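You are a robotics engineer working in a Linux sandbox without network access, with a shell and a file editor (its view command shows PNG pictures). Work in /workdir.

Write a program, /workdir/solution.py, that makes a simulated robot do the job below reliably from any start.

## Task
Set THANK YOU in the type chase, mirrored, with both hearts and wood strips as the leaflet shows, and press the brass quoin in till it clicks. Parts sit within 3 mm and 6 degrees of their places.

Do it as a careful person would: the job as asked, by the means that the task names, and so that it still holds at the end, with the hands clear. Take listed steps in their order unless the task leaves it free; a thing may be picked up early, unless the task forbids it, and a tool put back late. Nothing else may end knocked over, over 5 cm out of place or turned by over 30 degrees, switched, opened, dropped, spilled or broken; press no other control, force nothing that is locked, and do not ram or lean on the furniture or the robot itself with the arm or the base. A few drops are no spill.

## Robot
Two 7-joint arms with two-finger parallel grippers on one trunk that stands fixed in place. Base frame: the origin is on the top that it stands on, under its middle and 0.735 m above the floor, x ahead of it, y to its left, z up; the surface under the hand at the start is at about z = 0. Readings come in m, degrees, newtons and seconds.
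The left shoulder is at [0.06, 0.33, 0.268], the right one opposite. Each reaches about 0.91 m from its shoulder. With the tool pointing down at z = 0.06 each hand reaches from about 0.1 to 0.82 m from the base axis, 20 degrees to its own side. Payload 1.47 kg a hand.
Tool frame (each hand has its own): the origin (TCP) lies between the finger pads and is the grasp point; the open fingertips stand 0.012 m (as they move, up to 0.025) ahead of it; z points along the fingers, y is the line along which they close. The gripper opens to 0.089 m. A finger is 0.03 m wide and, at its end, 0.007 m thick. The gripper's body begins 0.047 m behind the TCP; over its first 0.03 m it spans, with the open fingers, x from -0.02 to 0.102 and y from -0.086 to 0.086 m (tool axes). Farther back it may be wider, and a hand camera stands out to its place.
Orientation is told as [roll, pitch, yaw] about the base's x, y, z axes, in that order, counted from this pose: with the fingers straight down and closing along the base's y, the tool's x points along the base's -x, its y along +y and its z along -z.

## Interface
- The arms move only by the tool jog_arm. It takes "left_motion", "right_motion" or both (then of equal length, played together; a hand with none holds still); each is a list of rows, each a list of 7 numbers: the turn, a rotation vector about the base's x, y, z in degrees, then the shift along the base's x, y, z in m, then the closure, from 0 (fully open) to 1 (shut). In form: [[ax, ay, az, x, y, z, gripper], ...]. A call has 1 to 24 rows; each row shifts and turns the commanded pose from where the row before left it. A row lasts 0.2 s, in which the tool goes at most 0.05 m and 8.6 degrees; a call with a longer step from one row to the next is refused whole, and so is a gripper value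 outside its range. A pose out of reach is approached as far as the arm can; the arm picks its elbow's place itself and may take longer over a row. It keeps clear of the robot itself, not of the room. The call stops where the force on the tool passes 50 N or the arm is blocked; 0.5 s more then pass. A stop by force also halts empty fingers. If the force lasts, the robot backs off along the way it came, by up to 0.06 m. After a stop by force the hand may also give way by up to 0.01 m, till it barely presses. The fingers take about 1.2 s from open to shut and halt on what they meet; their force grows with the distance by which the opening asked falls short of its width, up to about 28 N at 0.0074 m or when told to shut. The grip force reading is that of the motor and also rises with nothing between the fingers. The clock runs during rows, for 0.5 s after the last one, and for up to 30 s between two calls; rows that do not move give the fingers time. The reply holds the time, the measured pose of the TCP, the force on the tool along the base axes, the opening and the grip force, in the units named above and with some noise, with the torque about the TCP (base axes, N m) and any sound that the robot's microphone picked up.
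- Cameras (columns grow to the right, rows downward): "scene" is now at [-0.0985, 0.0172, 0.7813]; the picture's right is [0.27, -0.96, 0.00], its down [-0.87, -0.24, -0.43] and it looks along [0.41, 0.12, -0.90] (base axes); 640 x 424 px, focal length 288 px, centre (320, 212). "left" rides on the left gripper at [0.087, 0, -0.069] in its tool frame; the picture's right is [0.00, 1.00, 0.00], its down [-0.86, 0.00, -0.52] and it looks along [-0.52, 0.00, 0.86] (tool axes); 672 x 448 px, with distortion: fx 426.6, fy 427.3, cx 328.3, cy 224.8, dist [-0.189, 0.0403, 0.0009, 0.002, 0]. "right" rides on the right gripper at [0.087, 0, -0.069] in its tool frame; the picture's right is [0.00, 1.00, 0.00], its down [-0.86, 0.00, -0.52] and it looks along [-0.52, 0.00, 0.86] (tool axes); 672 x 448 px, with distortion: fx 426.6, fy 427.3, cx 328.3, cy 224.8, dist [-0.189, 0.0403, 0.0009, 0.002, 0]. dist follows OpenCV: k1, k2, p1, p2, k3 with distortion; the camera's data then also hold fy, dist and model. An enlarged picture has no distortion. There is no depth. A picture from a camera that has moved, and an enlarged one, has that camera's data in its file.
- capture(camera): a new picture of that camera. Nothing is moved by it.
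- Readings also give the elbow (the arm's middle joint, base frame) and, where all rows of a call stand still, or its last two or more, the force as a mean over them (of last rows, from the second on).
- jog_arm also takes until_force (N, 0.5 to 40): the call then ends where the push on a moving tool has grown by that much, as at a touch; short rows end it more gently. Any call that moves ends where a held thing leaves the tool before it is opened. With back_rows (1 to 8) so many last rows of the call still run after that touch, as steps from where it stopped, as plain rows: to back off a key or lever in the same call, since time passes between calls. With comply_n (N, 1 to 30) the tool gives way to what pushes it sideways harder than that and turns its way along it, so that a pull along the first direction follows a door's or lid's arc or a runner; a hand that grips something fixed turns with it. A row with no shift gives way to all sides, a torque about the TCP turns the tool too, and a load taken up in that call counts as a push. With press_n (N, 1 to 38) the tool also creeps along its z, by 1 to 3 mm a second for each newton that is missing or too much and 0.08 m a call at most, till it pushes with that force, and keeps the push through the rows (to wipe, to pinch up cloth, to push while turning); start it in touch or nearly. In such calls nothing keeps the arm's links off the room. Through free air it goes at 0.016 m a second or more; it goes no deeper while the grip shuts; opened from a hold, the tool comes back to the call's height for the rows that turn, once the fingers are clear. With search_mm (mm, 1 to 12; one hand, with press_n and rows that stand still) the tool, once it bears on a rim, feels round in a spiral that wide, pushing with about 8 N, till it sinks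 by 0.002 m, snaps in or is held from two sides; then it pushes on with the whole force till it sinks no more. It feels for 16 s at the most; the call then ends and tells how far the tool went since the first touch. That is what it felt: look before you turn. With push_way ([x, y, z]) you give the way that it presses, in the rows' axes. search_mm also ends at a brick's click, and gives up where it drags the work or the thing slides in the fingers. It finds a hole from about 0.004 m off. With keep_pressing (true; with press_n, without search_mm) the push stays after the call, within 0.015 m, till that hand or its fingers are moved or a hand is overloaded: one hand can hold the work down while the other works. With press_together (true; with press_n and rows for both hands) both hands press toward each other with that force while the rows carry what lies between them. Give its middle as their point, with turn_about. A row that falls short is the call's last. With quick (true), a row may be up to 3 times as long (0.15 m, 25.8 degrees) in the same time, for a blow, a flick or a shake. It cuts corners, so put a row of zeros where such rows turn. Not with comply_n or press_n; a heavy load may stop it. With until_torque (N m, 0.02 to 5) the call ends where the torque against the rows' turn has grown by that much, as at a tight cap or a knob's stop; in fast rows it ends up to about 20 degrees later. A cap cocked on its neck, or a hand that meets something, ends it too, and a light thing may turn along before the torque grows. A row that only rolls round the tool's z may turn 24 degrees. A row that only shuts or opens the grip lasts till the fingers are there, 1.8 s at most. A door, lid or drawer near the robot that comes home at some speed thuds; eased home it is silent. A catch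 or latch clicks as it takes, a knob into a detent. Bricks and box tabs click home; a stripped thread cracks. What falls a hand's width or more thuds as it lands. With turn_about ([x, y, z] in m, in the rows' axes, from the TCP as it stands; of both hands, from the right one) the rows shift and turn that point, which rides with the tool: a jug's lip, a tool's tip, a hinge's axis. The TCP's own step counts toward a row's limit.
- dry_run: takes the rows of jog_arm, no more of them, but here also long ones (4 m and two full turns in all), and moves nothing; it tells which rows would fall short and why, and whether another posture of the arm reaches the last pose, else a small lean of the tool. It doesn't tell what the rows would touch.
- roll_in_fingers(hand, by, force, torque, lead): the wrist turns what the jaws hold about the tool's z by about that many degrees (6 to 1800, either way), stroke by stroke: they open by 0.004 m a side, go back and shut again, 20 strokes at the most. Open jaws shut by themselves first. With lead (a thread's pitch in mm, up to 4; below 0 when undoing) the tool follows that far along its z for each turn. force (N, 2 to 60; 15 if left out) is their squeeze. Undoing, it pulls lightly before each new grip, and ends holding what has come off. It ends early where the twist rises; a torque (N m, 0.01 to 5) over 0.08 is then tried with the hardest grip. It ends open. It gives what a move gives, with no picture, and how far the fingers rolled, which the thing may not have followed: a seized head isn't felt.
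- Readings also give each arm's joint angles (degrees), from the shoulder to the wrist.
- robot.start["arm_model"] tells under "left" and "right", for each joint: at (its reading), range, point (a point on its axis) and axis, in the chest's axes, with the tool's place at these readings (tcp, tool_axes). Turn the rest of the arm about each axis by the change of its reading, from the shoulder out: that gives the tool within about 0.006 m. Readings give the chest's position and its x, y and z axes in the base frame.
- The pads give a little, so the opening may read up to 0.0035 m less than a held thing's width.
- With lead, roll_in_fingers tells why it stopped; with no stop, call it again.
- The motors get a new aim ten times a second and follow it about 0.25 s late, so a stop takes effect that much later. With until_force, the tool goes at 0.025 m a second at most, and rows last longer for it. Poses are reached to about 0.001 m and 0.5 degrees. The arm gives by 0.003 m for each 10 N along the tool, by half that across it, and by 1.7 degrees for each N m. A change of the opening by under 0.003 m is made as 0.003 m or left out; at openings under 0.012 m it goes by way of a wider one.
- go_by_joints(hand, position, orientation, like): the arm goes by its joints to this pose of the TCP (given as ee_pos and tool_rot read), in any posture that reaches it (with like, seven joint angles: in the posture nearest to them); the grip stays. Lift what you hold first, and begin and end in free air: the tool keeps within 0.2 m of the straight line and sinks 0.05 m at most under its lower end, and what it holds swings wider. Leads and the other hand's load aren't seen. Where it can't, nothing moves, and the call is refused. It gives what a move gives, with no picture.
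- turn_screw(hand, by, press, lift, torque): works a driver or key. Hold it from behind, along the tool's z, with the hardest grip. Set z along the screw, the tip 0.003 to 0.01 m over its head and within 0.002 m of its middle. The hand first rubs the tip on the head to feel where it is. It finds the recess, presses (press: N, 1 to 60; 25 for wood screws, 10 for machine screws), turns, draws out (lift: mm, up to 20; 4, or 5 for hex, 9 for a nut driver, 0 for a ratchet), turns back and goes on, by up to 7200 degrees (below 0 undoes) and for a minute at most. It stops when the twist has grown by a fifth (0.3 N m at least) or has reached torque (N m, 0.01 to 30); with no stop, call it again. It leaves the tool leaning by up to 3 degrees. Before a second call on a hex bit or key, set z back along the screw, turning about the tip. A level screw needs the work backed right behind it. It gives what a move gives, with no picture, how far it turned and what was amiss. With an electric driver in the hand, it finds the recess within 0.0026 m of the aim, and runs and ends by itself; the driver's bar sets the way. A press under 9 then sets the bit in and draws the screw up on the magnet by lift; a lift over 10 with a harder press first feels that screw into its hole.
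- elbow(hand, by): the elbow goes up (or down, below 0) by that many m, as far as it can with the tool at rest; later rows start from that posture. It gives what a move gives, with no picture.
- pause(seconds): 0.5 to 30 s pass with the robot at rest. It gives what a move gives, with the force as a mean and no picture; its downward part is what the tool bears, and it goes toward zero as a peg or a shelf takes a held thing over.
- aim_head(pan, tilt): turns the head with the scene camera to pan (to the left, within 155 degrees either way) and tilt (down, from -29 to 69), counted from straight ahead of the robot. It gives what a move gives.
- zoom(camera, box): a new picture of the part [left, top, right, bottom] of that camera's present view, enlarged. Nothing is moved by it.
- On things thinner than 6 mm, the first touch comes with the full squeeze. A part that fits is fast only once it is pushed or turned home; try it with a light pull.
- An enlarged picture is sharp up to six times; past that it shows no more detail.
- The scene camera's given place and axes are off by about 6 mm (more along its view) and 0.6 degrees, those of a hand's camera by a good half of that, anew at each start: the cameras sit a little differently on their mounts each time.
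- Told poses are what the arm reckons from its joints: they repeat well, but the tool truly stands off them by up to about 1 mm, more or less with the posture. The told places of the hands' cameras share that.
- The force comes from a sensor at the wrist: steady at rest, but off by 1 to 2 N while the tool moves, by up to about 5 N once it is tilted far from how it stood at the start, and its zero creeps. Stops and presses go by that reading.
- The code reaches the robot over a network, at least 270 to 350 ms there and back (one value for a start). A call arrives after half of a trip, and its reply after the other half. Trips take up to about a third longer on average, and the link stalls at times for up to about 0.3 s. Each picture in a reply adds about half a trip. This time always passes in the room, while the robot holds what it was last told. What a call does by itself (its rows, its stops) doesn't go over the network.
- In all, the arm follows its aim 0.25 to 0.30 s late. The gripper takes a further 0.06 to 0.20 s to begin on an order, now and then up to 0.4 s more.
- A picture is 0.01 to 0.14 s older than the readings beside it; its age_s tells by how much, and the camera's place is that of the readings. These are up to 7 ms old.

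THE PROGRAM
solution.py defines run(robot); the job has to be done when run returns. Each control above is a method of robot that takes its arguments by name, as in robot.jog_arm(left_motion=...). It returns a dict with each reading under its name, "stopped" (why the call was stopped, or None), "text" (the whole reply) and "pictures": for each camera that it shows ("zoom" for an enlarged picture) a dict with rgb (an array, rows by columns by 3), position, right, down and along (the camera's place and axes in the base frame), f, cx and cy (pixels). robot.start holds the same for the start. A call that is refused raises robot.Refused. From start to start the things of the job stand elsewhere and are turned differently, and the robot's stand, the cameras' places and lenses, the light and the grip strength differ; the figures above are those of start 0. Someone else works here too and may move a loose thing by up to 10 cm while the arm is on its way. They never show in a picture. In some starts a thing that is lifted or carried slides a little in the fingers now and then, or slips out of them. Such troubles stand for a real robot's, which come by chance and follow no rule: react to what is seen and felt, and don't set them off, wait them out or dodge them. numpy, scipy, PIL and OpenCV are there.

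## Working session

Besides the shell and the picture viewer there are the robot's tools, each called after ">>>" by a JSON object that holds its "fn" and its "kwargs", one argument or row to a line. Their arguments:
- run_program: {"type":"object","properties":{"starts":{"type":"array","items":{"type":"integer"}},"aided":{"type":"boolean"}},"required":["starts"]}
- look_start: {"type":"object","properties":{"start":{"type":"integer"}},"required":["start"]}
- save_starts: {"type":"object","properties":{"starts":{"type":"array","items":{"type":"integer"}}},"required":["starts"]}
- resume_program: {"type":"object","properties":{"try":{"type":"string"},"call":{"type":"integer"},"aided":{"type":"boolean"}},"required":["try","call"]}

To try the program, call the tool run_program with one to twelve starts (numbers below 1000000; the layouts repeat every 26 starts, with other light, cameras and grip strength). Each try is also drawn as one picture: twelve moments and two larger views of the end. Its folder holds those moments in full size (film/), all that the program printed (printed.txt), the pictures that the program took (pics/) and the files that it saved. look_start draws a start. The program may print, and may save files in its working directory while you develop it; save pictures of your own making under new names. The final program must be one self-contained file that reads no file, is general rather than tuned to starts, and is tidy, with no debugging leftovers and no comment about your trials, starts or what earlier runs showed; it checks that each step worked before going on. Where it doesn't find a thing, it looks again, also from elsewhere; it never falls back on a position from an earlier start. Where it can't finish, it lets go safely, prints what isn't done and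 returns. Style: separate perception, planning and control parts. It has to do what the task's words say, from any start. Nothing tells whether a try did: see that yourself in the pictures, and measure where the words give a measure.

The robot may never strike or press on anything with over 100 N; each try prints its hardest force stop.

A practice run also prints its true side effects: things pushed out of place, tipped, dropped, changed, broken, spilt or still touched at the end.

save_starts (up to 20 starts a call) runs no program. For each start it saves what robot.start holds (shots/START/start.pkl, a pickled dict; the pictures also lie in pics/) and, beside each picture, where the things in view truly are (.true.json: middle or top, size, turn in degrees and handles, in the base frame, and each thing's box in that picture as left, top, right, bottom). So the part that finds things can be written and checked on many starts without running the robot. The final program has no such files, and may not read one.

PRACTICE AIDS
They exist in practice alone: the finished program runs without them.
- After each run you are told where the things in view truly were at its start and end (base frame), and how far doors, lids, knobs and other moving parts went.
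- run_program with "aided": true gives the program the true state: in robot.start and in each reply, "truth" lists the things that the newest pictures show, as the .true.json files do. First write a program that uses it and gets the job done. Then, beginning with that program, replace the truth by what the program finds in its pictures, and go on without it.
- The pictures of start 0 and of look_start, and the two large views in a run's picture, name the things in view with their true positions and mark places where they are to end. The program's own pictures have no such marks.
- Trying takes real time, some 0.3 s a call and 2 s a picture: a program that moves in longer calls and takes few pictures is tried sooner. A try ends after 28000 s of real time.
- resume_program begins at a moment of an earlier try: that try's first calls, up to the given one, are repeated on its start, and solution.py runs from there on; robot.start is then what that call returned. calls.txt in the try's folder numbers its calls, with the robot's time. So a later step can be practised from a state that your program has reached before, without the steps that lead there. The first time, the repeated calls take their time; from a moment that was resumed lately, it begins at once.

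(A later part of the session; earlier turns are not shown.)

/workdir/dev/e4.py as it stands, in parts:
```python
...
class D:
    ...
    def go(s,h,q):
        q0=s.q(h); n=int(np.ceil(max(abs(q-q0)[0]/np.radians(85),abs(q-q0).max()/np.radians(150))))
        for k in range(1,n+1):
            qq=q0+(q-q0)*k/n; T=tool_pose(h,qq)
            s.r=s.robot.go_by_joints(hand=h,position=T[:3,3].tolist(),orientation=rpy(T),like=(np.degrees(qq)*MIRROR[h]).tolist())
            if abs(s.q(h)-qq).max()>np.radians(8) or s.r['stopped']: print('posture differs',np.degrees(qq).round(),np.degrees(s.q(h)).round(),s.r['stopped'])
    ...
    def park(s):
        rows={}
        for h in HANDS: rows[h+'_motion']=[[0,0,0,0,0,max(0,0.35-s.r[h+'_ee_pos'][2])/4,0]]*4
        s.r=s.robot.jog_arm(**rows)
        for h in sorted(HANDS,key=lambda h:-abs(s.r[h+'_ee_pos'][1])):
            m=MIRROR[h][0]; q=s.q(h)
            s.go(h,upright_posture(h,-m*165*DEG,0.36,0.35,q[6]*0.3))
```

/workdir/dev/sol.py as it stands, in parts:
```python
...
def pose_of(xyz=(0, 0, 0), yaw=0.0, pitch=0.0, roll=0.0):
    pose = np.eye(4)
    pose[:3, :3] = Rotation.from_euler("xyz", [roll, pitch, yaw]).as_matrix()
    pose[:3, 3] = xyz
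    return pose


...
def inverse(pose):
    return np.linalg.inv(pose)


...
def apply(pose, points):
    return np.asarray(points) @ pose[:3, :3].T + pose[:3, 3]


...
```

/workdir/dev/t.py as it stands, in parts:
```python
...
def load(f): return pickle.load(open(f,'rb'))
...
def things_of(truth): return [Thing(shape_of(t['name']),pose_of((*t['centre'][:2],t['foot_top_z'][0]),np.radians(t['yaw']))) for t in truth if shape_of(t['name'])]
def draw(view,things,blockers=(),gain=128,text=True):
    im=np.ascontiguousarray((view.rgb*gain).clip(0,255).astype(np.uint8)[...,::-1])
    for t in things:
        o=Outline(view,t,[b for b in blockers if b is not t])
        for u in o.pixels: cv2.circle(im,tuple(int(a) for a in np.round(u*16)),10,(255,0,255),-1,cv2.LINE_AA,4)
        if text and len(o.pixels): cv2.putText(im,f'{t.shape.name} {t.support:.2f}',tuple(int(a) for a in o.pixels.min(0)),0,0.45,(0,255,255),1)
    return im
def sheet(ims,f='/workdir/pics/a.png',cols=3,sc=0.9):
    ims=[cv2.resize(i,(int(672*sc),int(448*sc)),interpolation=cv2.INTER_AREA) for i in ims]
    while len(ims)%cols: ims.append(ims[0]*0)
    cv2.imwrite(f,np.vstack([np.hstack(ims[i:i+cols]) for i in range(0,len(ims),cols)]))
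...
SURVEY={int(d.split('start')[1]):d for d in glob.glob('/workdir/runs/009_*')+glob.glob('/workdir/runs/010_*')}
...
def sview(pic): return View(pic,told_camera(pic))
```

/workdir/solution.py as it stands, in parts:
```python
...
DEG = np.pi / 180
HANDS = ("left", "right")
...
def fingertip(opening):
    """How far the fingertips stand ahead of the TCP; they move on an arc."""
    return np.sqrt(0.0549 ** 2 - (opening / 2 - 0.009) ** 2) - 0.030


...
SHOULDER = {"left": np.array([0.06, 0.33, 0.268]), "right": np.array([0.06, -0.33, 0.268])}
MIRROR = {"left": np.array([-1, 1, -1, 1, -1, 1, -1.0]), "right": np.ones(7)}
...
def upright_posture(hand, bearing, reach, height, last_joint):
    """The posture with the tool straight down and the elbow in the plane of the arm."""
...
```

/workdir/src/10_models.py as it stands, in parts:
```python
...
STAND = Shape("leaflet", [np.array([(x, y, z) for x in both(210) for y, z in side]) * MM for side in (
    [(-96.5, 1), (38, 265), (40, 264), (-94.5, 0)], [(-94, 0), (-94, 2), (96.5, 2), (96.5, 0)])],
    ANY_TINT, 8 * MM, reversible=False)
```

```bash
cd /workdir && cat src/30_kin.py dev/e4.py dev/e5.py dev/t.py dev/d1.py build.py
```

```text
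# =============================================================================
# Planning: kinematics and clearances
# =============================================================================

SHOULDER = {"left": np.array([0.06, 0.33, 0.268]), "right": np.array([0.06, -0.33, 0.268])}
MIRROR = {"left": np.array([-1, 1, -1, 1, -1, 1, -1.0]), "right": np.ones(7)}
JOINT_LOW = np.radians([-175, -116, -175, -3, -175, -95, -175])
JOINT_HIGH = np.radians([175, 118, 175, 181, 175, 178, 175])
LINK_OFFSETS = np.array([[0, 0, 0], [0, 0, 0], [0, 0, 0], [0.0525, 0, 0.293],
                         [-0.0775, 0, 0.3425], [0, 0, 0], [-0.076, 0, 0.247]])
FLANGE_TO_TOOL = np.array([-1, -1, 1.0])
TOOL_DOWN = np.diag([-1.0, 1, -1, 1])

# Capsules (link, from, to, radius) of the right arm; link -1 is its fixed column.
LINK_CAPSULES = [
    (-1, (0, 0, -0.25), (0, 0, -0.05), 0.047),
    (-1, (-0.075, 0, -0.24), (-0.06, 0, -0.24), 0.022),
    (0, (0, -0.015, 0), (0, 0.02, 0), 0.05),
    (1, (0, 0.08, 0), (0, 0.08, 0.13), 0.046),
    (1, (0, 0.04, 0.135), (0, 0, 0.135), 0.046),
    (1, (0, 0, 0.17), (0, 0, 0.2), 0.044),
    (2, (0.015, 0.005, 0.23), (0.0525, 0.02, 0.293), 0.046),
    (3, (0, -0.02, 0), (0, -0.08, 0), 0.045),
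    (3, (-0.025, -0.075, 0.025), (-0.0775, -0.055, 0.075), 0.042),
    (3, (-0.0775, -0.02, 0.09), (-0.0775, 0, 0.18), 0.04),
    (4, (0, -0.015, -0.13), (0, -0.05, -0.07), 0.035),
    (4, (0, -0.05, -0.035), (0, -0.05, 0), 0.035),
    (5, (0, -0.015, 0), (0, 0.02, 0), 0.037),
    (5, (-0.04, 0.005, 0.005), (-0.04, 0.005, 0.03), 0.04),
    (5, (-0.076, 0, 0), (-0.076, 0, 0.08), 0.04),
]
HEAD_POST_CAPSULES = [
    ((0, 0, 0), (0, 0, 0.025), 0.052),
    ((0.045, 0, 0.1), (-0.1, 0, 0.1), 0.028),
    ((-0.012, 0, 0.12), (-0.13, 0, 0.7), 0.022),
    ((-0.14, 0, 0.76), (-0.13, 0, 0.8), 0.07),
]


def capsule_spheres(start, end, radius):
    count = int(np.ceil(np.linalg.norm(np.subtract(end, start)) / (0.8 * radius))) + 1
    return np.c_[np.linspace(start, end, count), np.full(count, radius)]


LINK_SPHERES = np.vstack([capsule_spheres(*c[1:]) for c in LINK_CAPSULES])
LINK_OF_SPHERE = np.concatenate([[c[0]] * len(capsule_spheres(*c[1:])) for c in LINK_CAPSULES])
HEAD_POST = np.vstack([capsule_spheres(*c) for c in HEAD_POST_CAPSULES])


def hand_spheres(opening):
    """Spheres around the gripper and its camera, in the tool frame."""
    tip = fingertip(opening)
    knuckle = (0.041 + 0.42 * opening, -0.049 - 0.4 * max(opening - 0.045, 0))
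    spheres = [(0.094, 0, -0.083, 0.023), (0.06, 0, -0.11, 0.012),
               (-0.045, 0, -0.097, 0.022), (-0.045, 0, -0.113, 0.022)]
    for side in (1, -1):
        spheres += [(0, side * 0.02, z, 0.036) for z in (-0.085, -0.11, -0.135)]
        spheres += [(x, side * 0.035, -0.065, 0.018) for x in (-0.011, 0.011)]
        spheres += [(0, side * knuckle[0], knuckle[1], 0.012), (0, side * 0.04, -0.18, 0.014),
                    (0, side * (opening / 2 + 0.009), tip - 0.046, 0.015)]
        spheres += [(x, side * (opening / 2 + 0.005), tip - z, 0.009)
                    for x in (-0.008, 0.008) for z in (0.008, 0.026)]
    return np.array(spheres)


def turns(angles, axis):
    """Rotation matrices about y (axis 1) or z (axis 2) for an array of angles."""
    c, s = np.cos(angles), np.sin(angles)
    one, nil = np.ones_like(c), np.zeros_like(c)
    entries = [c, -s, nil, s, c, nil, nil, nil, one] if axis == 2 else [c, nil, s, nil, one, nil, -s, nil, c]
    return np.stack(entries, -1).reshape(np.shape(angles) + (3, 3))


def link_frames(hand, postures):
    """Origins and axes of the column, the six links and the tool for N postures."""
    axes = [np.broadcast_to(np.eye(3), (len(postures), 3, 3))]
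    origins = [np.broadcast_to(SHOULDER[hand], (len(postures), 3))]
    for joint in range(7):
        origins.append(origins[-1] + axes[-1] @ LINK_OFFSETS[joint])
        axes.append(axes[-1] @ turns(postures[:, joint], 1 if joint % 2 else 2))
    axes[-1] = axes[-1] * FLANGE_TO_TOOL
    return np.stack(origins, 1), np.stack(axes, 1)


def tool_pose(hand, posture):
    origins, axes = link_frames(hand, posture[None])
    pose = np.eye(4)
    pose[:3, :3], pose[:3, 3] = axes[0, -1], origins[0, -1]
    return pose


def all_postures(hand, pose):
    """Postures that reach a tool pose, one family for each angle of the last joint."""
    q7 = np.radians(np.arange(-174, 174.1, 2))
    wrist_axes = (pose[:3, :3] * FLANGE_TO_TOOL) @ turns(-q7, 2)
    wrist = pose[:3, 3] - wrist_axes @ LINK_OFFSETS[6] - SHOULDER[hand]
    upper, fore = LINK_OFFSETS[3], LINK_OFFSETS[4]
    cosine = ((wrist ** 2).sum(1) - upper @ upper - fore @ fore) / (
        2 * np.linalg.norm(upper) * np.linalg.norm(fore))
    q4 = np.arccos(cosine.clip(-1, 1)) + np.arctan2(upper[0], upper[2]) - np.arctan2(fore[0], fore[2])
    in_fore = np.einsum("nji,j->ni", turns(q4, 1), upper) + fore
    in_wrist = np.einsum("nji,nj->ni", wrist_axes, wrist)
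    radius = np.hypot(in_wrist[:, 0], in_wrist[:, 2]) + 1e-9
    solvable = (abs(cosine) < 1) & (abs(in_fore[:, 2]) < radius)
    found = []
    for wrist_way, shoulder_way in itertools.product((1, -1), repeat=2):
        q6 = (np.arctan2(-in_wrist[:, 0], in_wrist[:, 2])
              + wrist_way * np.arccos((in_fore[:, 2] / radius).clip(-1, 1)))
        bent = np.einsum("nij,nj->ni", turns(q6, 1), in_wrist)
        q5 = np.arctan2(in_fore[:, 1], in_fore[:, 0]) - np.arctan2(bent[:, 1], bent[:, 0])
        m = shoulder_way * wrist_axes @ turns(-q6, 1) @ turns(-q5, 2) @ turns(-q4, 1)
        q = np.stack([np.arctan2(m[:, 1, 2], m[:, 0, 2]),
                      shoulder_way * np.arccos((shoulder_way * m[:, 2, 2]).clip(-1, 1)),
                      np.arctan2(m[:, 2, 1], -m[:, 2, 0]), q4, q5, q6, q7], 1)
        q = (q + np.pi) % (2 * np.pi) - np.pi
        q[:, 3] = q4
        found.append(q[solvable & (q > JOINT_LOW + DEG).all(1) & (q < JOINT_HIGH - DEG).all(1)])
    return np.concatenate(found)


def upright_posture(hand, bearing, reach, height, last_joint):
    """The posture with the tool straight down and the elbow in the plane of the arm."""
    upper, fore, tool = LINK_OFFSETS[3], LINK_OFFSETS[4], LINK_OFFSETS[6]
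    out, up = reach + tool[0], height + tool[2] - SHOULDER[hand][2]
    a, b, c = np.linalg.norm(upper), np.linalg.norm(fore), np.hypot(out, up)
    upper_bend, fore_bend = np.arctan2(upper[0], upper[2]), np.arctan2(fore[0], fore[2])
    q4 = np.arccos((c * c - a * a - b * b) / (2 * a * b)) + upper_bend - fore_bend
    q2 = np.arctan2(out, up) - np.arccos((a * a + c * c - b * b) / (2 * a * c)) - upper_bend
    return np.array([bearing, q2, 0, q4, 0, np.pi - q2 - q4, last_joint])


def arm_spheres(hand, postures, in_tool):
    """Centres (N x M x 3), radii and link numbers of an arm's spheres; the hand is link 6."""
    local = np.vstack([LINK_SPHERES * [1, MIRROR[hand][0], 1, 1], in_tool])
    links = np.r_[LINK_OF_SPHERE, np.full(len(in_tool), 6)]
    origins, axes = link_frames(hand, postures)
    centres = origins[:, links + 1] + np.einsum("nmij,mj->nmi", axes[:, links + 1], local[:, :3])
    return centres, local[:, 3], links


def sphere_gaps(centres, radii, other_centres, other_radii):
    """The smallest gap between two sets of spheres, for each posture."""
    squared = ((centres ** 2).sum(-1)[..., None] + (other_centres ** 2).sum(-1)[..., None, :]
               - 2 * centres @ np.swapaxes(other_centres, -1, -2))
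    return (np.sqrt(squared.clip(0)) - radii[:, None] - other_radii).min((-1, -2))


import pickle,re,time
def rpy(T): return [float(a) for a in Rotation.from_matrix((T@TOOL_DOWN)[:3,:3]).as_euler('xyz',degrees=True)]
class D:
    def __init__(s,robot): s.robot=robot; s.r=robot.start; s.n=0
    def q(s,h): return np.radians(s.r[h+'_joint angles'])*MIRROR[h]
    def go(s,h,q):
        q0=s.q(h); n=int(np.ceil(max(abs(q-q0)[0]/np.radians(85),abs(q-q0).max()/np.radians(150))))
        for k in range(1,n+1):
            qq=q0+(q-q0)*k/n; T=tool_pose(h,qq)
            s.r=s.robot.go_by_joints(hand=h,position=T[:3,3].tolist(),orientation=rpy(T),like=(np.degrees(qq)*MIRROR[h]).tolist())
            if abs(s.q(h)-qq).max()>np.radians(8) or s.r['stopped']: print('posture differs',np.degrees(qq).round(),np.degrees(s.q(h)).round(),s.r['stopped'])
    def save(s,tag,r):
        d={k:v for k,v in r.items() if k!='pictures'}; d['state']={k:v for k,v in s.r.items() if k not in('pictures','text')}
        d['pic']=list(r['pictures'].values())[0]; pickle.dump(d,open(f'{s.n:03d}_{tag}.pkl','wb')); s.n+=1; return d['pic']
    def park(s):
        rows={}
        for h in HANDS: rows[h+'_motion']=[[0,0,0,0,0,max(0,0.35-s.r[h+'_ee_pos'][2])/4,0]]*4
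        s.r=s.robot.jog_arm(**rows)
        for h in sorted(HANDS,key=lambda h:-abs(s.r[h+'_ee_pos'][1])):
            m=MIRROR[h][0]; q=s.q(h)
            s.go(h,upright_posture(h,-m*165*DEG,0.36,0.35,q[6]*0.3))
def run(robot):
    d=D(robot); d.park()
    d.r=robot.aim_head(pan=0,tilt=62)
    c=d.save('scene',robot.capture(camera='scene'))
    A=np.array([c['right'],c['down'],c['along']])
    for x in(0.10,0.42):
        for y in(0.25,-0.25):
            v=A@(np.array([x,y,0])-c['position']); u=v[:2]/v[2]*c['f']+[320,212]; w=0.32/v[2]*c['f']
            u=np.clip(u,[w,w/1.51],[640-w,424-w/1.51])
            d.save('tile',robot.zoom(camera='scene',box=[float(a) for a in(u[0]-w,u[1]-w/1.51,u[0]+w,u[1]+w/1.51)]))
    d.save('wide',robot.zoom(camera='scene',box=[120,0,520,265]))
    for h in HANDS:
        m=MIRROR[h][0]
        for k,b in enumerate((110,30,-45)):
            d.go(h,upright_posture(h,-m*b*DEG,0.33,0.33,0))
            d.save('high'+h,robot.capture(camera=h))
            if k==1:
                d.r=robot.jog_arm(**{h+'_motion':[[0,0,0,0,0,0,1-0.046/0.0889]]})
                d.save('fing'+h,robot.zoom(camera=h,box=[156,180,500,410]))
                d.r=robot.jog_arm(**{h+'_motion':[[0,0,0,0,0,0,0]]})
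        if h=='left': d.go(h,upright_posture(h,-m*165*DEG,0.36,0.35,0))
import sys,pickle,glob,time,json; sys.path.insert(0,'/workdir/dev')
from sol import *
import sol
np.set_printoptions(suppress=True,linewidth=200,precision=2)
def load(f): return pickle.load(open(f,'rb'))
def toolpose(st,h):
    T=pose_of(st[h+'_ee_pos'],*np.radians(st[h+'_tool_rot'])[::-1]); return T@TOOL_DOWN
def shape_of(n):
    if 'letter' in n: return BLOCKS[n[7].upper()]
    for k,s in (('heart',BLOCKS['heart']),('strip',STRIP),('quoin',QUOIN),('chase',CHASE),('leaflet',STAND)):
        if k in n: return s
def things_of(truth): return [Thing(shape_of(t['name']),pose_of((*t['centre'][:2],t['foot_top_z'][0]),np.radians(t['yaw']))) for t in truth if shape_of(t['name'])]
def draw(view,things,blockers=(),gain=128,text=True):
    im=np.ascontiguousarray((view.rgb*gain).clip(0,255).astype(np.uint8)[...,::-1])
    for t in things:
        o=Outline(view,t,[b for b in blockers if b is not t])
        for u in o.pixels: cv2.circle(im,tuple(int(a) for a in np.round(u*16)),10,(255,0,255),-1,cv2.LINE_AA,4)
        if text and len(o.pixels): cv2.putText(im,f'{t.shape.name} {t.support:.2f}',tuple(int(a) for a in o.pixels.min(0)),0,0.45,(0,255,255),1)
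    return im
def sheet(ims,f='/workdir/pics/a.png',cols=3,sc=0.9):
    ims=[cv2.resize(i,(int(672*sc),int(448*sc)),interpolation=cv2.INTER_AREA) for i in ims]
    while len(ims)%cols: ims.append(ims[0]*0)
    cv2.imwrite(f,np.vstack([np.hstack(ims[i:i+cols]) for i in range(0,len(ims),cols)]))
SV=np.array([1e3]*3+[1/DEG]*3)
SURVEY={int(d.split('start')[1]):d for d in glob.glob('/workdir/runs/009_*')+glob.glob('/workdir/runs/010_*')}
NOM=np.eye(4); NOM[:3,:3]=Rotation.from_matrix(np.c_[[0,1,0],[-.857,0,-.515],[-.515,0,.857]]).as_matrix(); NOM[:3,3]=[.087,0,-.069]
def sview(pic): return View(pic,told_camera(pic))
from t import *
ALL=[*BLOCKS.values(),STRIP,QUOIN,CHASE]
def truth(s):
    T={}
    for f in glob.glob(SURVEY[s]+'/*.pkl'):
        for t in load(f)['truth']: T[(t['name'],tuple(t['centre']))]=t
    for t in json.load(open(f'../shots/{s}/pics/000_scene.true.json'))['things']: T[(t['name'],tuple(t['centre']))]=t
    return things_of(T.values())
def views(s,pats=('tile','high')):
    M={}
    for f in sorted(glob.glob(SURVEY[s]+'/*.pkl')):
        if not any(p in f for p in pats): continue
        D=load(f)
        if 'high' in f:
            h='left' if 'left' in f else 'right'; T=toolpose(D['state'],h); fg=fingers_shape(.0889)
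            if h not in M: M[h]=inverse(locate(View(D['pic'],NOM),Thing(fg,np.eye(4)),[.01]*3+[.6*DEG]*3).pose)@NOM
            yield f,View(D['pic'],T@M[h]),[Thing(fg,T)]
        else: yield f,sview(D['pic']),[]
if __name__=='__main__':
  ims=[]; stat=[]
  for s in map(int,sys.argv[1:]):
    TR=truth(s); st=[t for t in TR if t.shape is STAND]
    for f,v,bl in views(s):
        t0=time.time(); c=v.plane_points(v.size[None]/2,0)[0]; sp=ON_TABLE*([1,1,3,1.5,1.5,1] if 'tile' in f else [1,1,1.5,1,1,1])
        R=detect(v,ALL,c,0.42,bl+st,sp); out=[]
        for t in R:
            m=[u for u in TR if u.shape is t.shape and apart(u.pose,t.pose)<0.025]
            dy=(yaw_of(t.pose)-yaw_of(m[0].pose))/DEG if m else 0; per=180 if t.shape.reversible else 360; dy=(dy+per/2)%per-per/2
            ok=bool(m) and abs(dy)<10; stat.append((t.shape.name,ok,t.support,t.match,s,f[-16:-4]))
            out.append(f"{t.shape.name}{'' if ok else '!'}:{t.support:.2f}/{t.match:.2f}")
        if len(sys.argv)<4: print(s,f[-16:-4],round(time.time()-t0,1),' '.join(out))
        ims.append(draw(v,R,bl))
  sheet(ims[:9]); pickle.dump(stat,open('stat.pkl','wb'))
import sys,glob
src=''.join(open(f).read() for f in sorted(glob.glob('/workdir/src/*.py')))
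src=src.rstrip()+'\n'
open('/workdir/dev/sol.py','w').write(src)
for f in sys.argv[1:]: src+='\n\n'+open(f).read()
open('/workdir/solution.py','w').write(src)
compile(src,'solution.py','exec')
print(src.count('\n'),'lines')
```

View /workdir/pics/lay0.png

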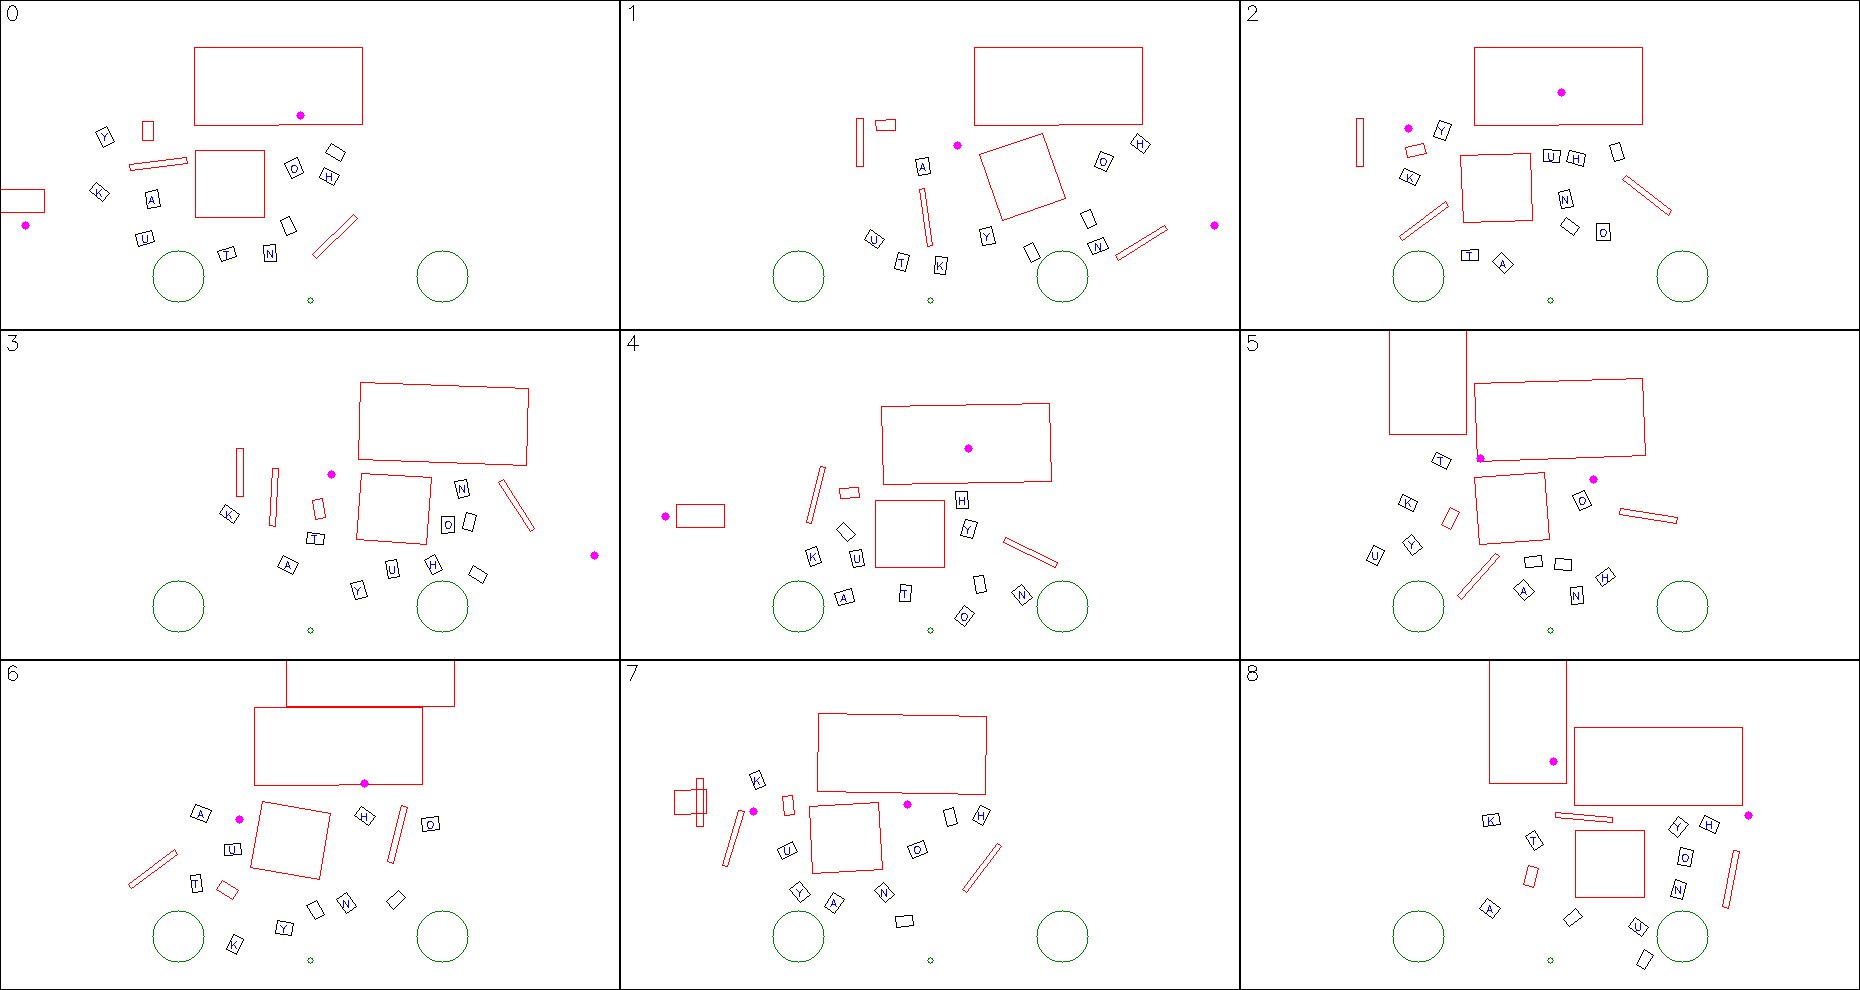

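View /workdir/start0/pics/000_scene.png

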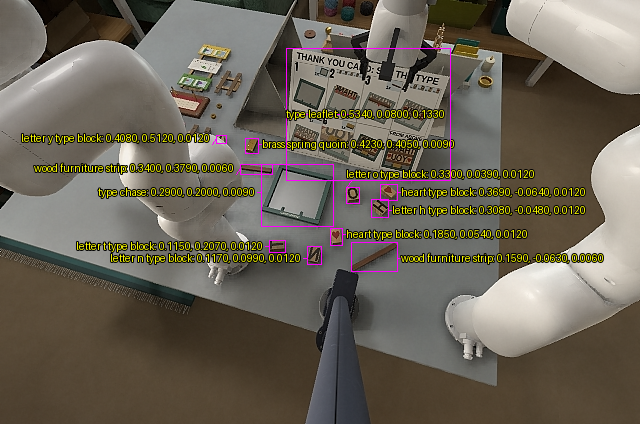

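```bash
cd /workdir && cat tab.py; python3 -c "
import json
for t in json.load(open('shots/0/pics/000_scene.true.json'))['things']: print(t)
"; ls runs | head -40
```

```text
import json,pickle,numpy as np,cv2
tiles=[]
names=set()
for s in range(26):
    th=json.load(open(f'shots/{s}/pics/000_scene.true.json'))['things']
    d=pickle.load(open(f'shots/{s}/start.pkl','rb'))
    ch=[t for t in th if t['name']=='type chase'][0]
    lf=[t for t in th if t['name']=='type leaflet']
    print(s,'chase',ch['centre'],ch['size'],ch['yaw'],'leaf',[(l['centre'],l['yaw']) for l in lf],'L',d['left_ee_pos'],'R',d['right_ee_pos'],d['head pan, tilt'],len(th))
    im=np.full((330,620,3),255,np.uint8)
    P=lambda x,y:(int(310-y*400),int(300-x*400))
    for t in th:
        names.add((t['name'],tuple(t['size']),tuple(t['foot_top_z']),t['tilt']))
        c=t['centre'];sz=t['size'];a=np.radians(t['yaw'])
        R=np.array([[np.cos(a),-np.sin(a)],[np.sin(a),np.cos(a)]])
        pts=[np.array(c[:2])+R@np.array([i*sz[0]/2,j*sz[1]/2]) for i,j in((1,1),(1,-1),(-1,-1),(-1,1))]
        cv2.polylines(im,[np.array([P(*p) for p in pts])],True,(0,0,0) if 'block' in t['name'] else (0,0,255),1)
        if 'letter' in t['name']: cv2.putText(im,t['name'][7].upper(),(P(*c[:2])[0]-4,P(*c[:2])[1]+4),0,0.35,(255,0,0))
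    for y in(.33,-.33): cv2.circle(im,P(.06,y),26,(0,128,0),1)
    cv2.circle(im,P(0,0),3,(0,128,0),1)
    for h in('left','right'): cv2.circle(im,P(*d[h+'_ee_pos'][:2]),4,(255,0,255),-1)
    cv2.putText(im,str(s),(5,20),0,0.7,(0,0,0)); cv2.rectangle(im,(0,0),(619,329),(0,0,0))
    tiles.append(im)
for n in sorted(names): print(n)
tiles.append(tiles[0]*0)
for k in range(3):
    cv2.imwrite(f'pics/lay{k}.png',np.vstack([np.hstack(tiles[k*9+i*3:k*9+i*3+3]) for i in range(3)]))
{'name': 'type chase', 'centre': [0.29, 0.2, 0.009], 'size': [0.174, 0.167, 0.018], 'yaw': -90.0, 'tilt': 0, 'foot_top_z': [0.0, 0.018], 'box': [261, 164, 333, 226]}
{'name': 'letter t type block', 'centre': [0.115, 0.207, 0.012], 'size': [0.026, 0.042, 0.023], 'yaw': 20.0, 'tilt': 0, 'foot_top_z': [0.0, 0.023], 'box': [269, 240, 285, 252]}
{'name': 'letter h type block', 'centre': [0.308, -0.048, 0.012], 'size': [0.029, 0.042, 0.023], 'yaw': -28.0, 'tilt': 0, 'foot_top_z': [0.0, 0.023], 'box': [371, 199, 388, 217]}
{'name': 'letter a type block', 'centre': [0.252, 0.393, 0.012], 'size': [0.032, 0.042, 0.023], 'yaw': 100.0, 'tilt': 0, 'foot_top_z': [0.0, 0.023]}
{'name': 'letter n type block', 'centre': [0.117, 0.099, 0.012], 'size': [0.03, 0.042, 0.023], 'yaw': 93.0, 'tilt': 0, 'foot_top_z': [0.0, 0.023], 'box': [307, 246, 321, 264]}
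{'name': 'letter k type block', 'centre': [0.27, 0.526, 0.012], 'size': [0.028, 0.042, 0.023], 'yaw': 140.0, 'tilt': 0, 'foot_top_z': [0.0, 0.023]}
{'name': 'wood furniture strip', 'centre': [0.34, 0.379, 0.006], 'size': [0.144, 0.014, 0.012], 'yaw': 97.0, 'tilt': 0, 'foot_top_z': [0.0, 0.012], 'box': [240, 164, 272, 174]}
{'name': 'heart type block', 'centre': [0.369, -0.064, 0.012], 'size': [0.026, 0.042, 0.023], 'yaw': -31.0, 'tilt': 0, 'foot_top_z': [0.0, 0.023], 'box': [380, 184, 397, 200]}
{'name': 'letter y type block', 'centre': [0.408, 0.512, 0.012], 'size': [0.031, 0.042, 0.023], 'yaw': -61.0, 'tilt': 0, 'foot_top_z': [0.0, 0.023], 'box': [216, 135, 226, 143]}
{'name': 'letter o type block', 'centre': [0.33, 0.039, 0.012], 'size': [0.033, 0.042, 0.023], 'yaw': 114.0, 'tilt': 0, 'foot_top_z': [0.0, 0.023], 'box': [346, 187, 359, 203]}
{'name': 'letter u type block', 'centre': [0.154, 0.412, 0.012], 'size': [0.029, 0.042, 0.023], 'yaw': 14.0, 'tilt': 0, 'foot_top_z': [0.0, 0.023]}
{'name': 'heart type block', 'centre': [0.185, 0.054, 0.012], 'size': [0.026, 0.042, 0.023], 'yaw': -67.0, 'tilt': 0, 'foot_top_z': [0.0, 0.023], 'box': [330, 228, 342, 245]}
{'name': 'wood furniture strip', 'centre': [0.159, -0.063, 0.006], 'size': [0.144, 0.014, 0.012], 'yaw': -46.0, 'tilt': 0, 'foot_top_z': [0.0, 0.012], 'box': [351, 242, 397, 271]}
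{'name': 'brass spring quoin', 'centre': [0.423, 0.405, 0.009], 'size': [0.048, 0.026, 0.017], 'yaw': 0.0, 'tilt': 0, 'foot_top_z': [0.0, 0.017], 'box': [245, 138, 258, 153]}
{'name': 'type leaflet', 'centre': [0.534, 0.08, 0.133], 'size': [0.42, 0.193, 0.265], 'yaw': -90.0, 'tilt': 0, 'foot_top_z': [0.0, 0.265], 'box': [286, 48, 450, 180]}
{'name': 'album front cover', 'centre': [0.247, 0.723, 0.011], 'size': [0.058, 0.12, 0.003], 'yaw': 180.0, 'tilt': 0, 'foot_top_z': [0.009, 0.012]}
002_start1
004_start0
005_start0
006_start0
007_start0
008_start20
008_start25
009_start0
010_start1
010_start10
010_start12
010_start14
010_start17
010_start20
010_start22
010_start24
010_start25
010_start3
010_start5
010_start8
```

```bash
cd /workdir && python3 -c "
import json
for t in json.load(open('shots/4/pics/000_scene.true.json'))['things']: print(t['name'],t['centre'][:2],t['yaw'],end='; ')
" && cat > dev/e6.py <<'EOF'
def up(h,x,y,z,yaw):
    d=np.array([x,y])-SHOULDER[h][:2]; b=np.arctan2(d[1],d[0]); q7=(b-yaw-np.pi+np.pi)%(2*np.pi)-np.pi
    return upright_posture(h,b,np.linalg.norm(d),z,q7)
def run(robot):
    d=D(robot); d.park()
    ch=[t for t in robot.start['truth'] if t['name']=='type chase'][0]; cx,cy=ch['centre'][:2]
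    def J(h,tag,rows,**k):
        r=d.r=robot.jog_arm(**{h+'_motion':rows},**k)
        print(tag,(np.array(r[h+'_ee_pos'])*1e3).round(1),r[h+'_tool_rot'],r[h+'_contact_force'],r[h+'_grip_width'],r['stopped'],r['clock']); return r
    for h in HANDS:
        m=MIRROR[h][0]
        d.go(h,upright_posture(h,-m*30*DEG,0.33,0.33,0))
        d.go(h,up(h,cx,cy,0.15,90*DEG*-m)); d.go(h,up(h,cx,cy,0.06,90*DEG*-m))
        for w in (0.042,0.014,0.0):
            g=1-w/0.0889
            J(h,f'{h} {w} tip {fingertip(w)*1e3:.1f}',[[0,0,0,0,0,0,g]])
            r=J(h,' touch',[[0,0,0,0,0,-0.002,g]]*20,until_force=3)
            if w==0.042 and h=='left': print(r['text'])
            J(h,' still',[[0,0,0,0,0,0,g]]*3)
            J(h,' -1',[[0,0,0,0,0,-0.001,g]]+[[0,0,0,0,0,0,g]]*3)
            J(h,' +20',[[0,0,0,0,0,0.02,g]])
        if h=='right':
            J(h,' down',[[0,0,0,0,0,-0.016,g]])
            J(h,' side',[[0,0,0,0,-0.045,0,g]])
            for k in range(4): J(h,' push',[[0,0,0,0,-0.001,0,g]]*8,until_force=1.5)
            r=J(h,' push',[[0,0,0,0,-0.002,0,g]]+[[0,0,0,0,0,0,g]]*3)
            J(h,' back',[[0,0,0,0,0.01,0,g],[0,0,0,0,0,0.03,g]])
        d.go(h,up(h,cx,cy,0.2,90*DEG*-m)); d.go(h,upright_posture(h,-m*30*DEG,0.33,0.33,0)); d.go(h,upright_posture(h,-m*165*DEG,0.36,0.35,0))
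EOF
python3 build.py dev/e4.py dev/e6.py; grep -n "def run" solution.py
```

```text
type chase [0.24, 0.05] -90.0; letter t type block [0.092, 0.061] 86.0; letter h type block [0.325, -0.08] 93.0; letter a type block [0.082, 0.213] -164.0; letter n type block [0.088, -0.23] 131.0; letter k type block [0.184, 0.291] 107.0; wood furniture strip [0.338, 0.285] -14.0; heart type block [0.245, 0.211] 133.0; letter y type block [0.252, -0.097] -106.0; letter o type block [0.035, -0.086] -127.0; letter u type block [0.179, 0.182] 101.0; heart type block [0.114, -0.125] -81.0; wood furniture strip [0.194, -0.251] 65.0; brass spring quoin [0.343, 0.201] 93.0; type leaflet [0.465, -0.091] -89.0; blue album page [0.285, 0.573] 180.0; 742 lines
718:def run(robot):
```

>>> {"fn": "run_program", "kwargs": {
  "starts": [4],
  "aided": true
}}

```text
start 4: the program ran to its end; ended at 131 s after 64 calls; force stops 0; side effects: none; picture: runs/011_start4/film.png
truly, at the start (base frame, m): type chase middle [0.24, 0.05, 0.009], turned -90.0 degrees; letter t type block middle [0.092, 0.061, 0.012], turned 86.0 degrees; letter h type block middle [0.325, -0.08, 0.012], turned 93.0 degrees; letter a type block middle [0.082, 0.213, 0.012], turned -164.0 degrees; letter n type block middle [0.088, -0.23, 0.012], turned 131.0 degrees; letter k type block middle [0.184, 0.291, 0.012], turned 107.0 degrees; wood furniture strip middle [0.338, 0.285, 0.006], turned -14.0 degrees; heart type block middle [0.245, 0.211, 0.012], turned 133.0 degrees; letter y type block middle [0.252, -0.097, 0.012], turned -106.0 degrees; letter o type block middle [0.035, -0.086, 0.012], turned -127.0 degrees; letter u type block middle [0.179, 0.182, 0.012], turned 101.0 degrees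; heart type block middle [0.114, -0.125, 0.012], turned -81.0 degrees; wood furniture strip middle [0.194, -0.251, 0.006], turned 65.0 degrees; brass spring quoin middle [0.343, 0.201, 0.009], turned 93.0 degrees; type leaflet middle [0.465, -0.091, 0.133], turned -89.0 degrees; blue album page middle [0.285, 0.573, 0.012], turned 180.0 degrees
truly, at the end (base frame, m): type chase middle [0.24, 0.05, 0.009], turned -90.0 degrees; letter t type block middle [0.092, 0.061, 0.012], turned 86.0 degrees; letter h type block middle [0.325, -0.08, 0.012], turned 93.0 degrees; letter a type block middle [0.082, 0.213, 0.012], turned -164.0 degrees; letter n type block middle [0.088, -0.23, 0.012], turned 131.0 degrees; letter k type block middle [0.184, 0.291, 0.012], turned 107.0 degrees; wood furniture strip middle [0.338, 0.285, 0.006], turned -14.0 degrees; heart type block middle [0.245, 0.211, 0.012], turned 133.0 degrees; letter y type block middle [0.252, -0.097, 0.012], turned -106.0 degrees; letter o type block middle [0.035, -0.086, 0.012], turned -127.0 degrees; letter u type block middle [0.179, 0.182, 0.012], turned 101.0 degrees; heart type block middle [0.114, -0.125, 0.012], turned -81.0 degrees; wood furniture strip middle [0.194, -0.251, 0.006], turned 65.0 degrees; brass spring quoin middle [0.343, 0.201, 0.009], turned 93.0 degrees
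, as far along as the tool got 83.4
 still [240.5  49.9  31.8] [-0.2, -0.1, -89.9] [-0.1, -0.4, 0.8] 0.0423 None 84.9
 -1 [240.6  50.1  31.8] [-0.1, 0.0, -89.9] [-0.2, -0.8, 3.0] 0.0423 None 86.6
 +20 [239.9  49.8  50.7] [-0.2, -0.1, -89.9] [0.0, 0.0, -0.1] 0.0423 None 87.6
right 0.014 tip 24.9 [240.2  50.   50.7] [-0.2, -0.1, -89.9] [0.3, 0.0, 0.2] 0.0144 None 89.1
 touch [240.7  50.3  33.1] [-0.2, -0.1, -89.9] [-0.1, 0.2, 0.5] 0.0144 stopped in row 11 (right hand): the force on the tool changed by as much as was asked; the commanded pose now lies on the row's line, as far along as the tool got 92.2
 still [240.6  50.1  33.1] [-0.2, -0.1, -89.9] [-0.3, -0.2, 0.1] 0.0144 None 93.6
 -1 [240.7  50.3  33.1] [-0.1, -0.1, -89.9] [-0.6, -0.6, 2.8] 0.0144 None 95.4
 +20 [239.9  49.7  52.1] [-0.2, -0.1, -89.9] [-0.2, -0.1, 0.0] 0.0144 None 96.5
right 0.0 tip 24.2 [240.2  50.   52.2] [-0.2, -0.1, -89.9] [-0.2, 0.0, 0.1] 0.0 None 97.9
 touch [240.5  49.9  32.4] [-0.2, -0.1, -89.9] [0.2, 0.0, 0.3] 0.0 stopped in row 12 (right hand): the force on the tool changed by as much as was asked; the commanded pose now lies on the row's line, as far along as the tool got 101.2
 still [240.5  50.   32.4] [-0.2, -0.1, -89.9] [0.2, -0.2, 0.7] 0.0 None 102.7
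 -1 [240.5  50.1  32.4] [-0.2, -0.1, -89.9] [-0.5, -0.8, 3.0] 0.0 None 104.4
 +20 [240.3  50.   51.1] [-0.2, -0.1, -89.9] [0.0, 0.0, 0.0] 0.0 None 105.5
 down [240.6  49.8  35.1] [-0.2, -0.1, -89.9] [-0.2, 0.1, 0.6] 0.0 None 106.5
 side [239.9   4.8  35.4] [-0.1, 0.1, -89.9] [-0.3, -0.2, 0.0] 0.0 None 107.6
 push [240.7  -2.6  35.5] [-0.2, -0.1, -89.9] [-0.3, 0.0, 0.1] 0.0 None 110.1
 push [240.5  -9.   35.6] [-0.2, 0.0, -89.9] [-0.2, 0.4, 0.3] 0.0 stopped in row 8 (right hand): the force on the tool changed by as much as was asked; the commanded pose now lies on the row's line, as far along as the tool got 112.5
 push [240.5  -9.   35.6] [-0.2, -0.1, -89.9] [-0.4, 0.3, 0.1] 0.0 stopped in row 3 (right hand): the force on the tool changed by as much as was asked; the commanded pose now lies on the row's line, as far along as the tool got 113.9
 push [240.4  -9.   35.6] [-0.2, -0.1, -89.9] [-0.4, 0.2, 0.4] 0.0 stopped in row 3 (right hand): the force on the tool changed by as much as was asked; the commanded pose now lies on the row's line, as far along as the tool got 115.3
 push [240.3  -9.1  35.7] [-0.1, 0.3, -89.8] [0.2, 4.0, -1.6] 0.0 None 117.0
 back [239.9  -0.9  64.8] [-0.2, 0.0, -89.9] [-0.2, -0.1, 0.0] 0.0 None 118.2
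```

```bash
cd /workdir && head -32 runs/011_start4/printed.txt | cut -c1-420 | sed 's/the force on the tool changed by.*tool got/STOP/'
```

```text
left 0.042 tip 23.6 [240.3  50.2  59.8] [0.0, 0.0, 90.0] [-0.1, 0.2, 0.1] 0.0416 None 27.4
 touch [240.5  49.3  31.9] [0.0, 0.0, 90.0] [0.0, 0.1, 0.7] 0.0416 stopped in row 16 (left hand): STOP 31.6
clock: 31.6
left_ee_pos: [0.2405, 0.0493, 0.0319]
left_tool_rot: [0.0, 0.0, 90.0]
left_contact_force: [0.0, 0.1, 0.7]
left_torque: [0.0, 0.01, 0.0]
left_grip_width: 0.0416
left_gripper_force: 0.7
left_joint angles: [55.0, -0.7, 2.2, 157.0, 0.0, 23.6, -32.7]
left_elbow: [0.086, 0.289, 0.562]
right_ee_pos: [-0.2871, -0.4237, 0.35]
right_tool_rot: [0.0, -0.2, 59.9]
right_contact_force: [0.2, -0.2, -0.1]
right_torque: [0.02, 0.04, 0.0]
right_grip_width: 0.0888
right_gripper_force: 0.1
right_joint angles: [-159.1, -22.8, -4.5, 119.2, -1.9, 83.7, -42.9]
right_elbow: [0.1201, -0.3029, 0.558]
left joints allow a turn about the tool's z of: [140.0, -200.0]
chest position: [0.0, 0.0001, 0.2681]
chest axes: [[1.0, 0.0, 0.0], [0.0, 1.0, 0.0], [0.0, 0.0, 1.0]]
head pan, tilt: [-9.7, 67.7]
stopped in row 16 (left hand): STOP
 still [240.5  49.4  31.9] [0.0, 0.0, 90.0] [-0.1, 0.1, 0.2] 0.0416 None 33.0
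 -1 [240.6  49.3  31.9] [0.0, 0.0, 90.0] [-0.4, 1.3, 2.9] 0.0416 None 34.7
 +20 [240.   50.3  50.9] [0.0, 0.0, 90.0] [0.2, -0.2, 0.2] 0.0416 None 35.8
left 0.014 tip 24.9 [240.1  50.1  50.9] [0.0, 0.0, 90.0] [-0.1, 0.2, -0.1] 0.0136 None 37.2
 touch [240.2  49.8  33.4] [0.0, 0.0, 90.0] [0.0, 0.1, 0.2] 0.0136 stopped in row 11 (left hand): STOP 40.3
 still [240.1  49.9  33.4] [0.0, 0.0, 90.0] [0.0, 0.3, 0.1] 0.0136 None 41.7
 -1 [240.3  49.8  33.4] [0.0, 0.0, 90.0] [0.0, 1.4, 2.9] 0.0136 None 43.4
 +20 [239.6  50.6  51.7] [0.0, 0.0, 90.0] [-0.5, 0.4, -0.2] 0.0136 None 44.5
```

```bash
cd /workdir/dev && cat > a1.py <<'EOF'
from t import *
import collections
N=collections.defaultdict(list)
for s in range(26):
    T={}
    fs=glob.glob(f'../shots/{s}/pics/*.true.json')
    L=[t for f in fs for t in json.load(open(f))['things']]
    if s in SURVEY:
        for f in glob.glob(SURVEY[s]+'/*.pkl'): L+=load(f)['truth']
    for t in L: T[(t['name'],tuple(t['centre']))]=t
    json.dump(list(T.values()),open(f'truth{s}.json','w'))
    lf=[t for t in T.values() if t['name']=='type leaflet']
    if not lf: print('no leaflet',s); continue
    P=inverse(pose_of((*lf[0]['centre'][:2],0),np.radians(lf[0]['yaw'])))
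    for t in T.values():
        p=apply(P,t['centre']); N[t['name']].append((p[0],p[1],t['foot_top_z'][1],(t['yaw']-lf[0]['yaw']+180)%360-180))
for n,v in sorted(N.items()):
    if 'block' in n and 'letter t' not in n: continue
    v=np.array(v); print(n,len(v),'x',v[:,0].min().round(2),v[:,0].max().round(2),'y',v[:,1].min().round(2),v[:,1].max().round(2),'top',v[:,2].max(),'yaw',v[:,3].min(),v[:,3].max())
EOF
python3 a1.py
```

```text
no leaflet 9
album front cover 5 x -0.71 -0.64 y -0.29 -0.22 top 0.012 yaw -93.0 -90.0
album leaflet 7 x -0.33 -0.32 y 0.17 0.19 top 0.265 yaw -92.0 -90.0
blue album page 11 x -0.67 -0.64 y -0.2 -0.17 top 0.015 yaw -92.0 -88.0
brass spring quoin 24 x -0.51 0.06 y -0.36 -0.1 top 0.017 yaw -178.0 96.0
brass thumb nut 3 x -0.5 -0.5 y -0.02 -0.02 top 0.011 yaw -90.0 -90.0
chipboard spacer 26 x -0.56 -0.5 y -0.14 -0.08 top 0.012 yaw -3.0 2.0
grooved lantern post 1 x 0.17 0.17 y 0.38 0.38 top 0.13 yaw 177.0 177.0
lantern leaflet 6 x 0.04 0.08 y 0.2 0.23 top 0.265 yaw -180.0 178.0
letter t type block 23 x -0.55 -0.13 y -0.5 -0.07 top 0.023 yaw -174.0 175.0
page rest 7 x -0.65 -0.64 y -0.2 -0.2 top 0.009 yaw -90.0 -88.0
pink album page 3 x -0.64 -0.64 y -0.11 -0.11 top 0.015 yaw -90.0 -90.0
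spacer rest 15 x -0.54 -0.52 y -0.14 -0.12 top 0.009 yaw 0.0 2.0
teal lantern panel 1 x 0.27 0.27 y 0.39 0.39 top 0.099 yaw 177.0 177.0
type chase 25 x -0.19 -0.09 y -0.34 -0.2 top 0.018 yaw -180.0 170.0
type leaflet 25 x -0.0 0.0 y 0.0 0.0 top 0.265 yaw 0.0 0.0
wood furniture strip 49 x -0.47 0.24 y -0.41 -0.08 top 0.012 yaw -179.0 169.0
```

```bash
cd /workdir/dev && cat > a2.py <<'EOF'
from t import *
ims=[]
for s in (17,12,20,25,5,22):
    D=load(SURVEY[s]+'/005_wide.pkl'); v=sview(D['pic'])
    st=[t for t in things_of(json.load(open(f'truth{s}.json'))) if t.shape is STAND]
    ims.append(draw(v,st,st,text=False))
sheet(ims,sc=0.95)
EOF
python3 a2.py
```

```text
(no output)
```

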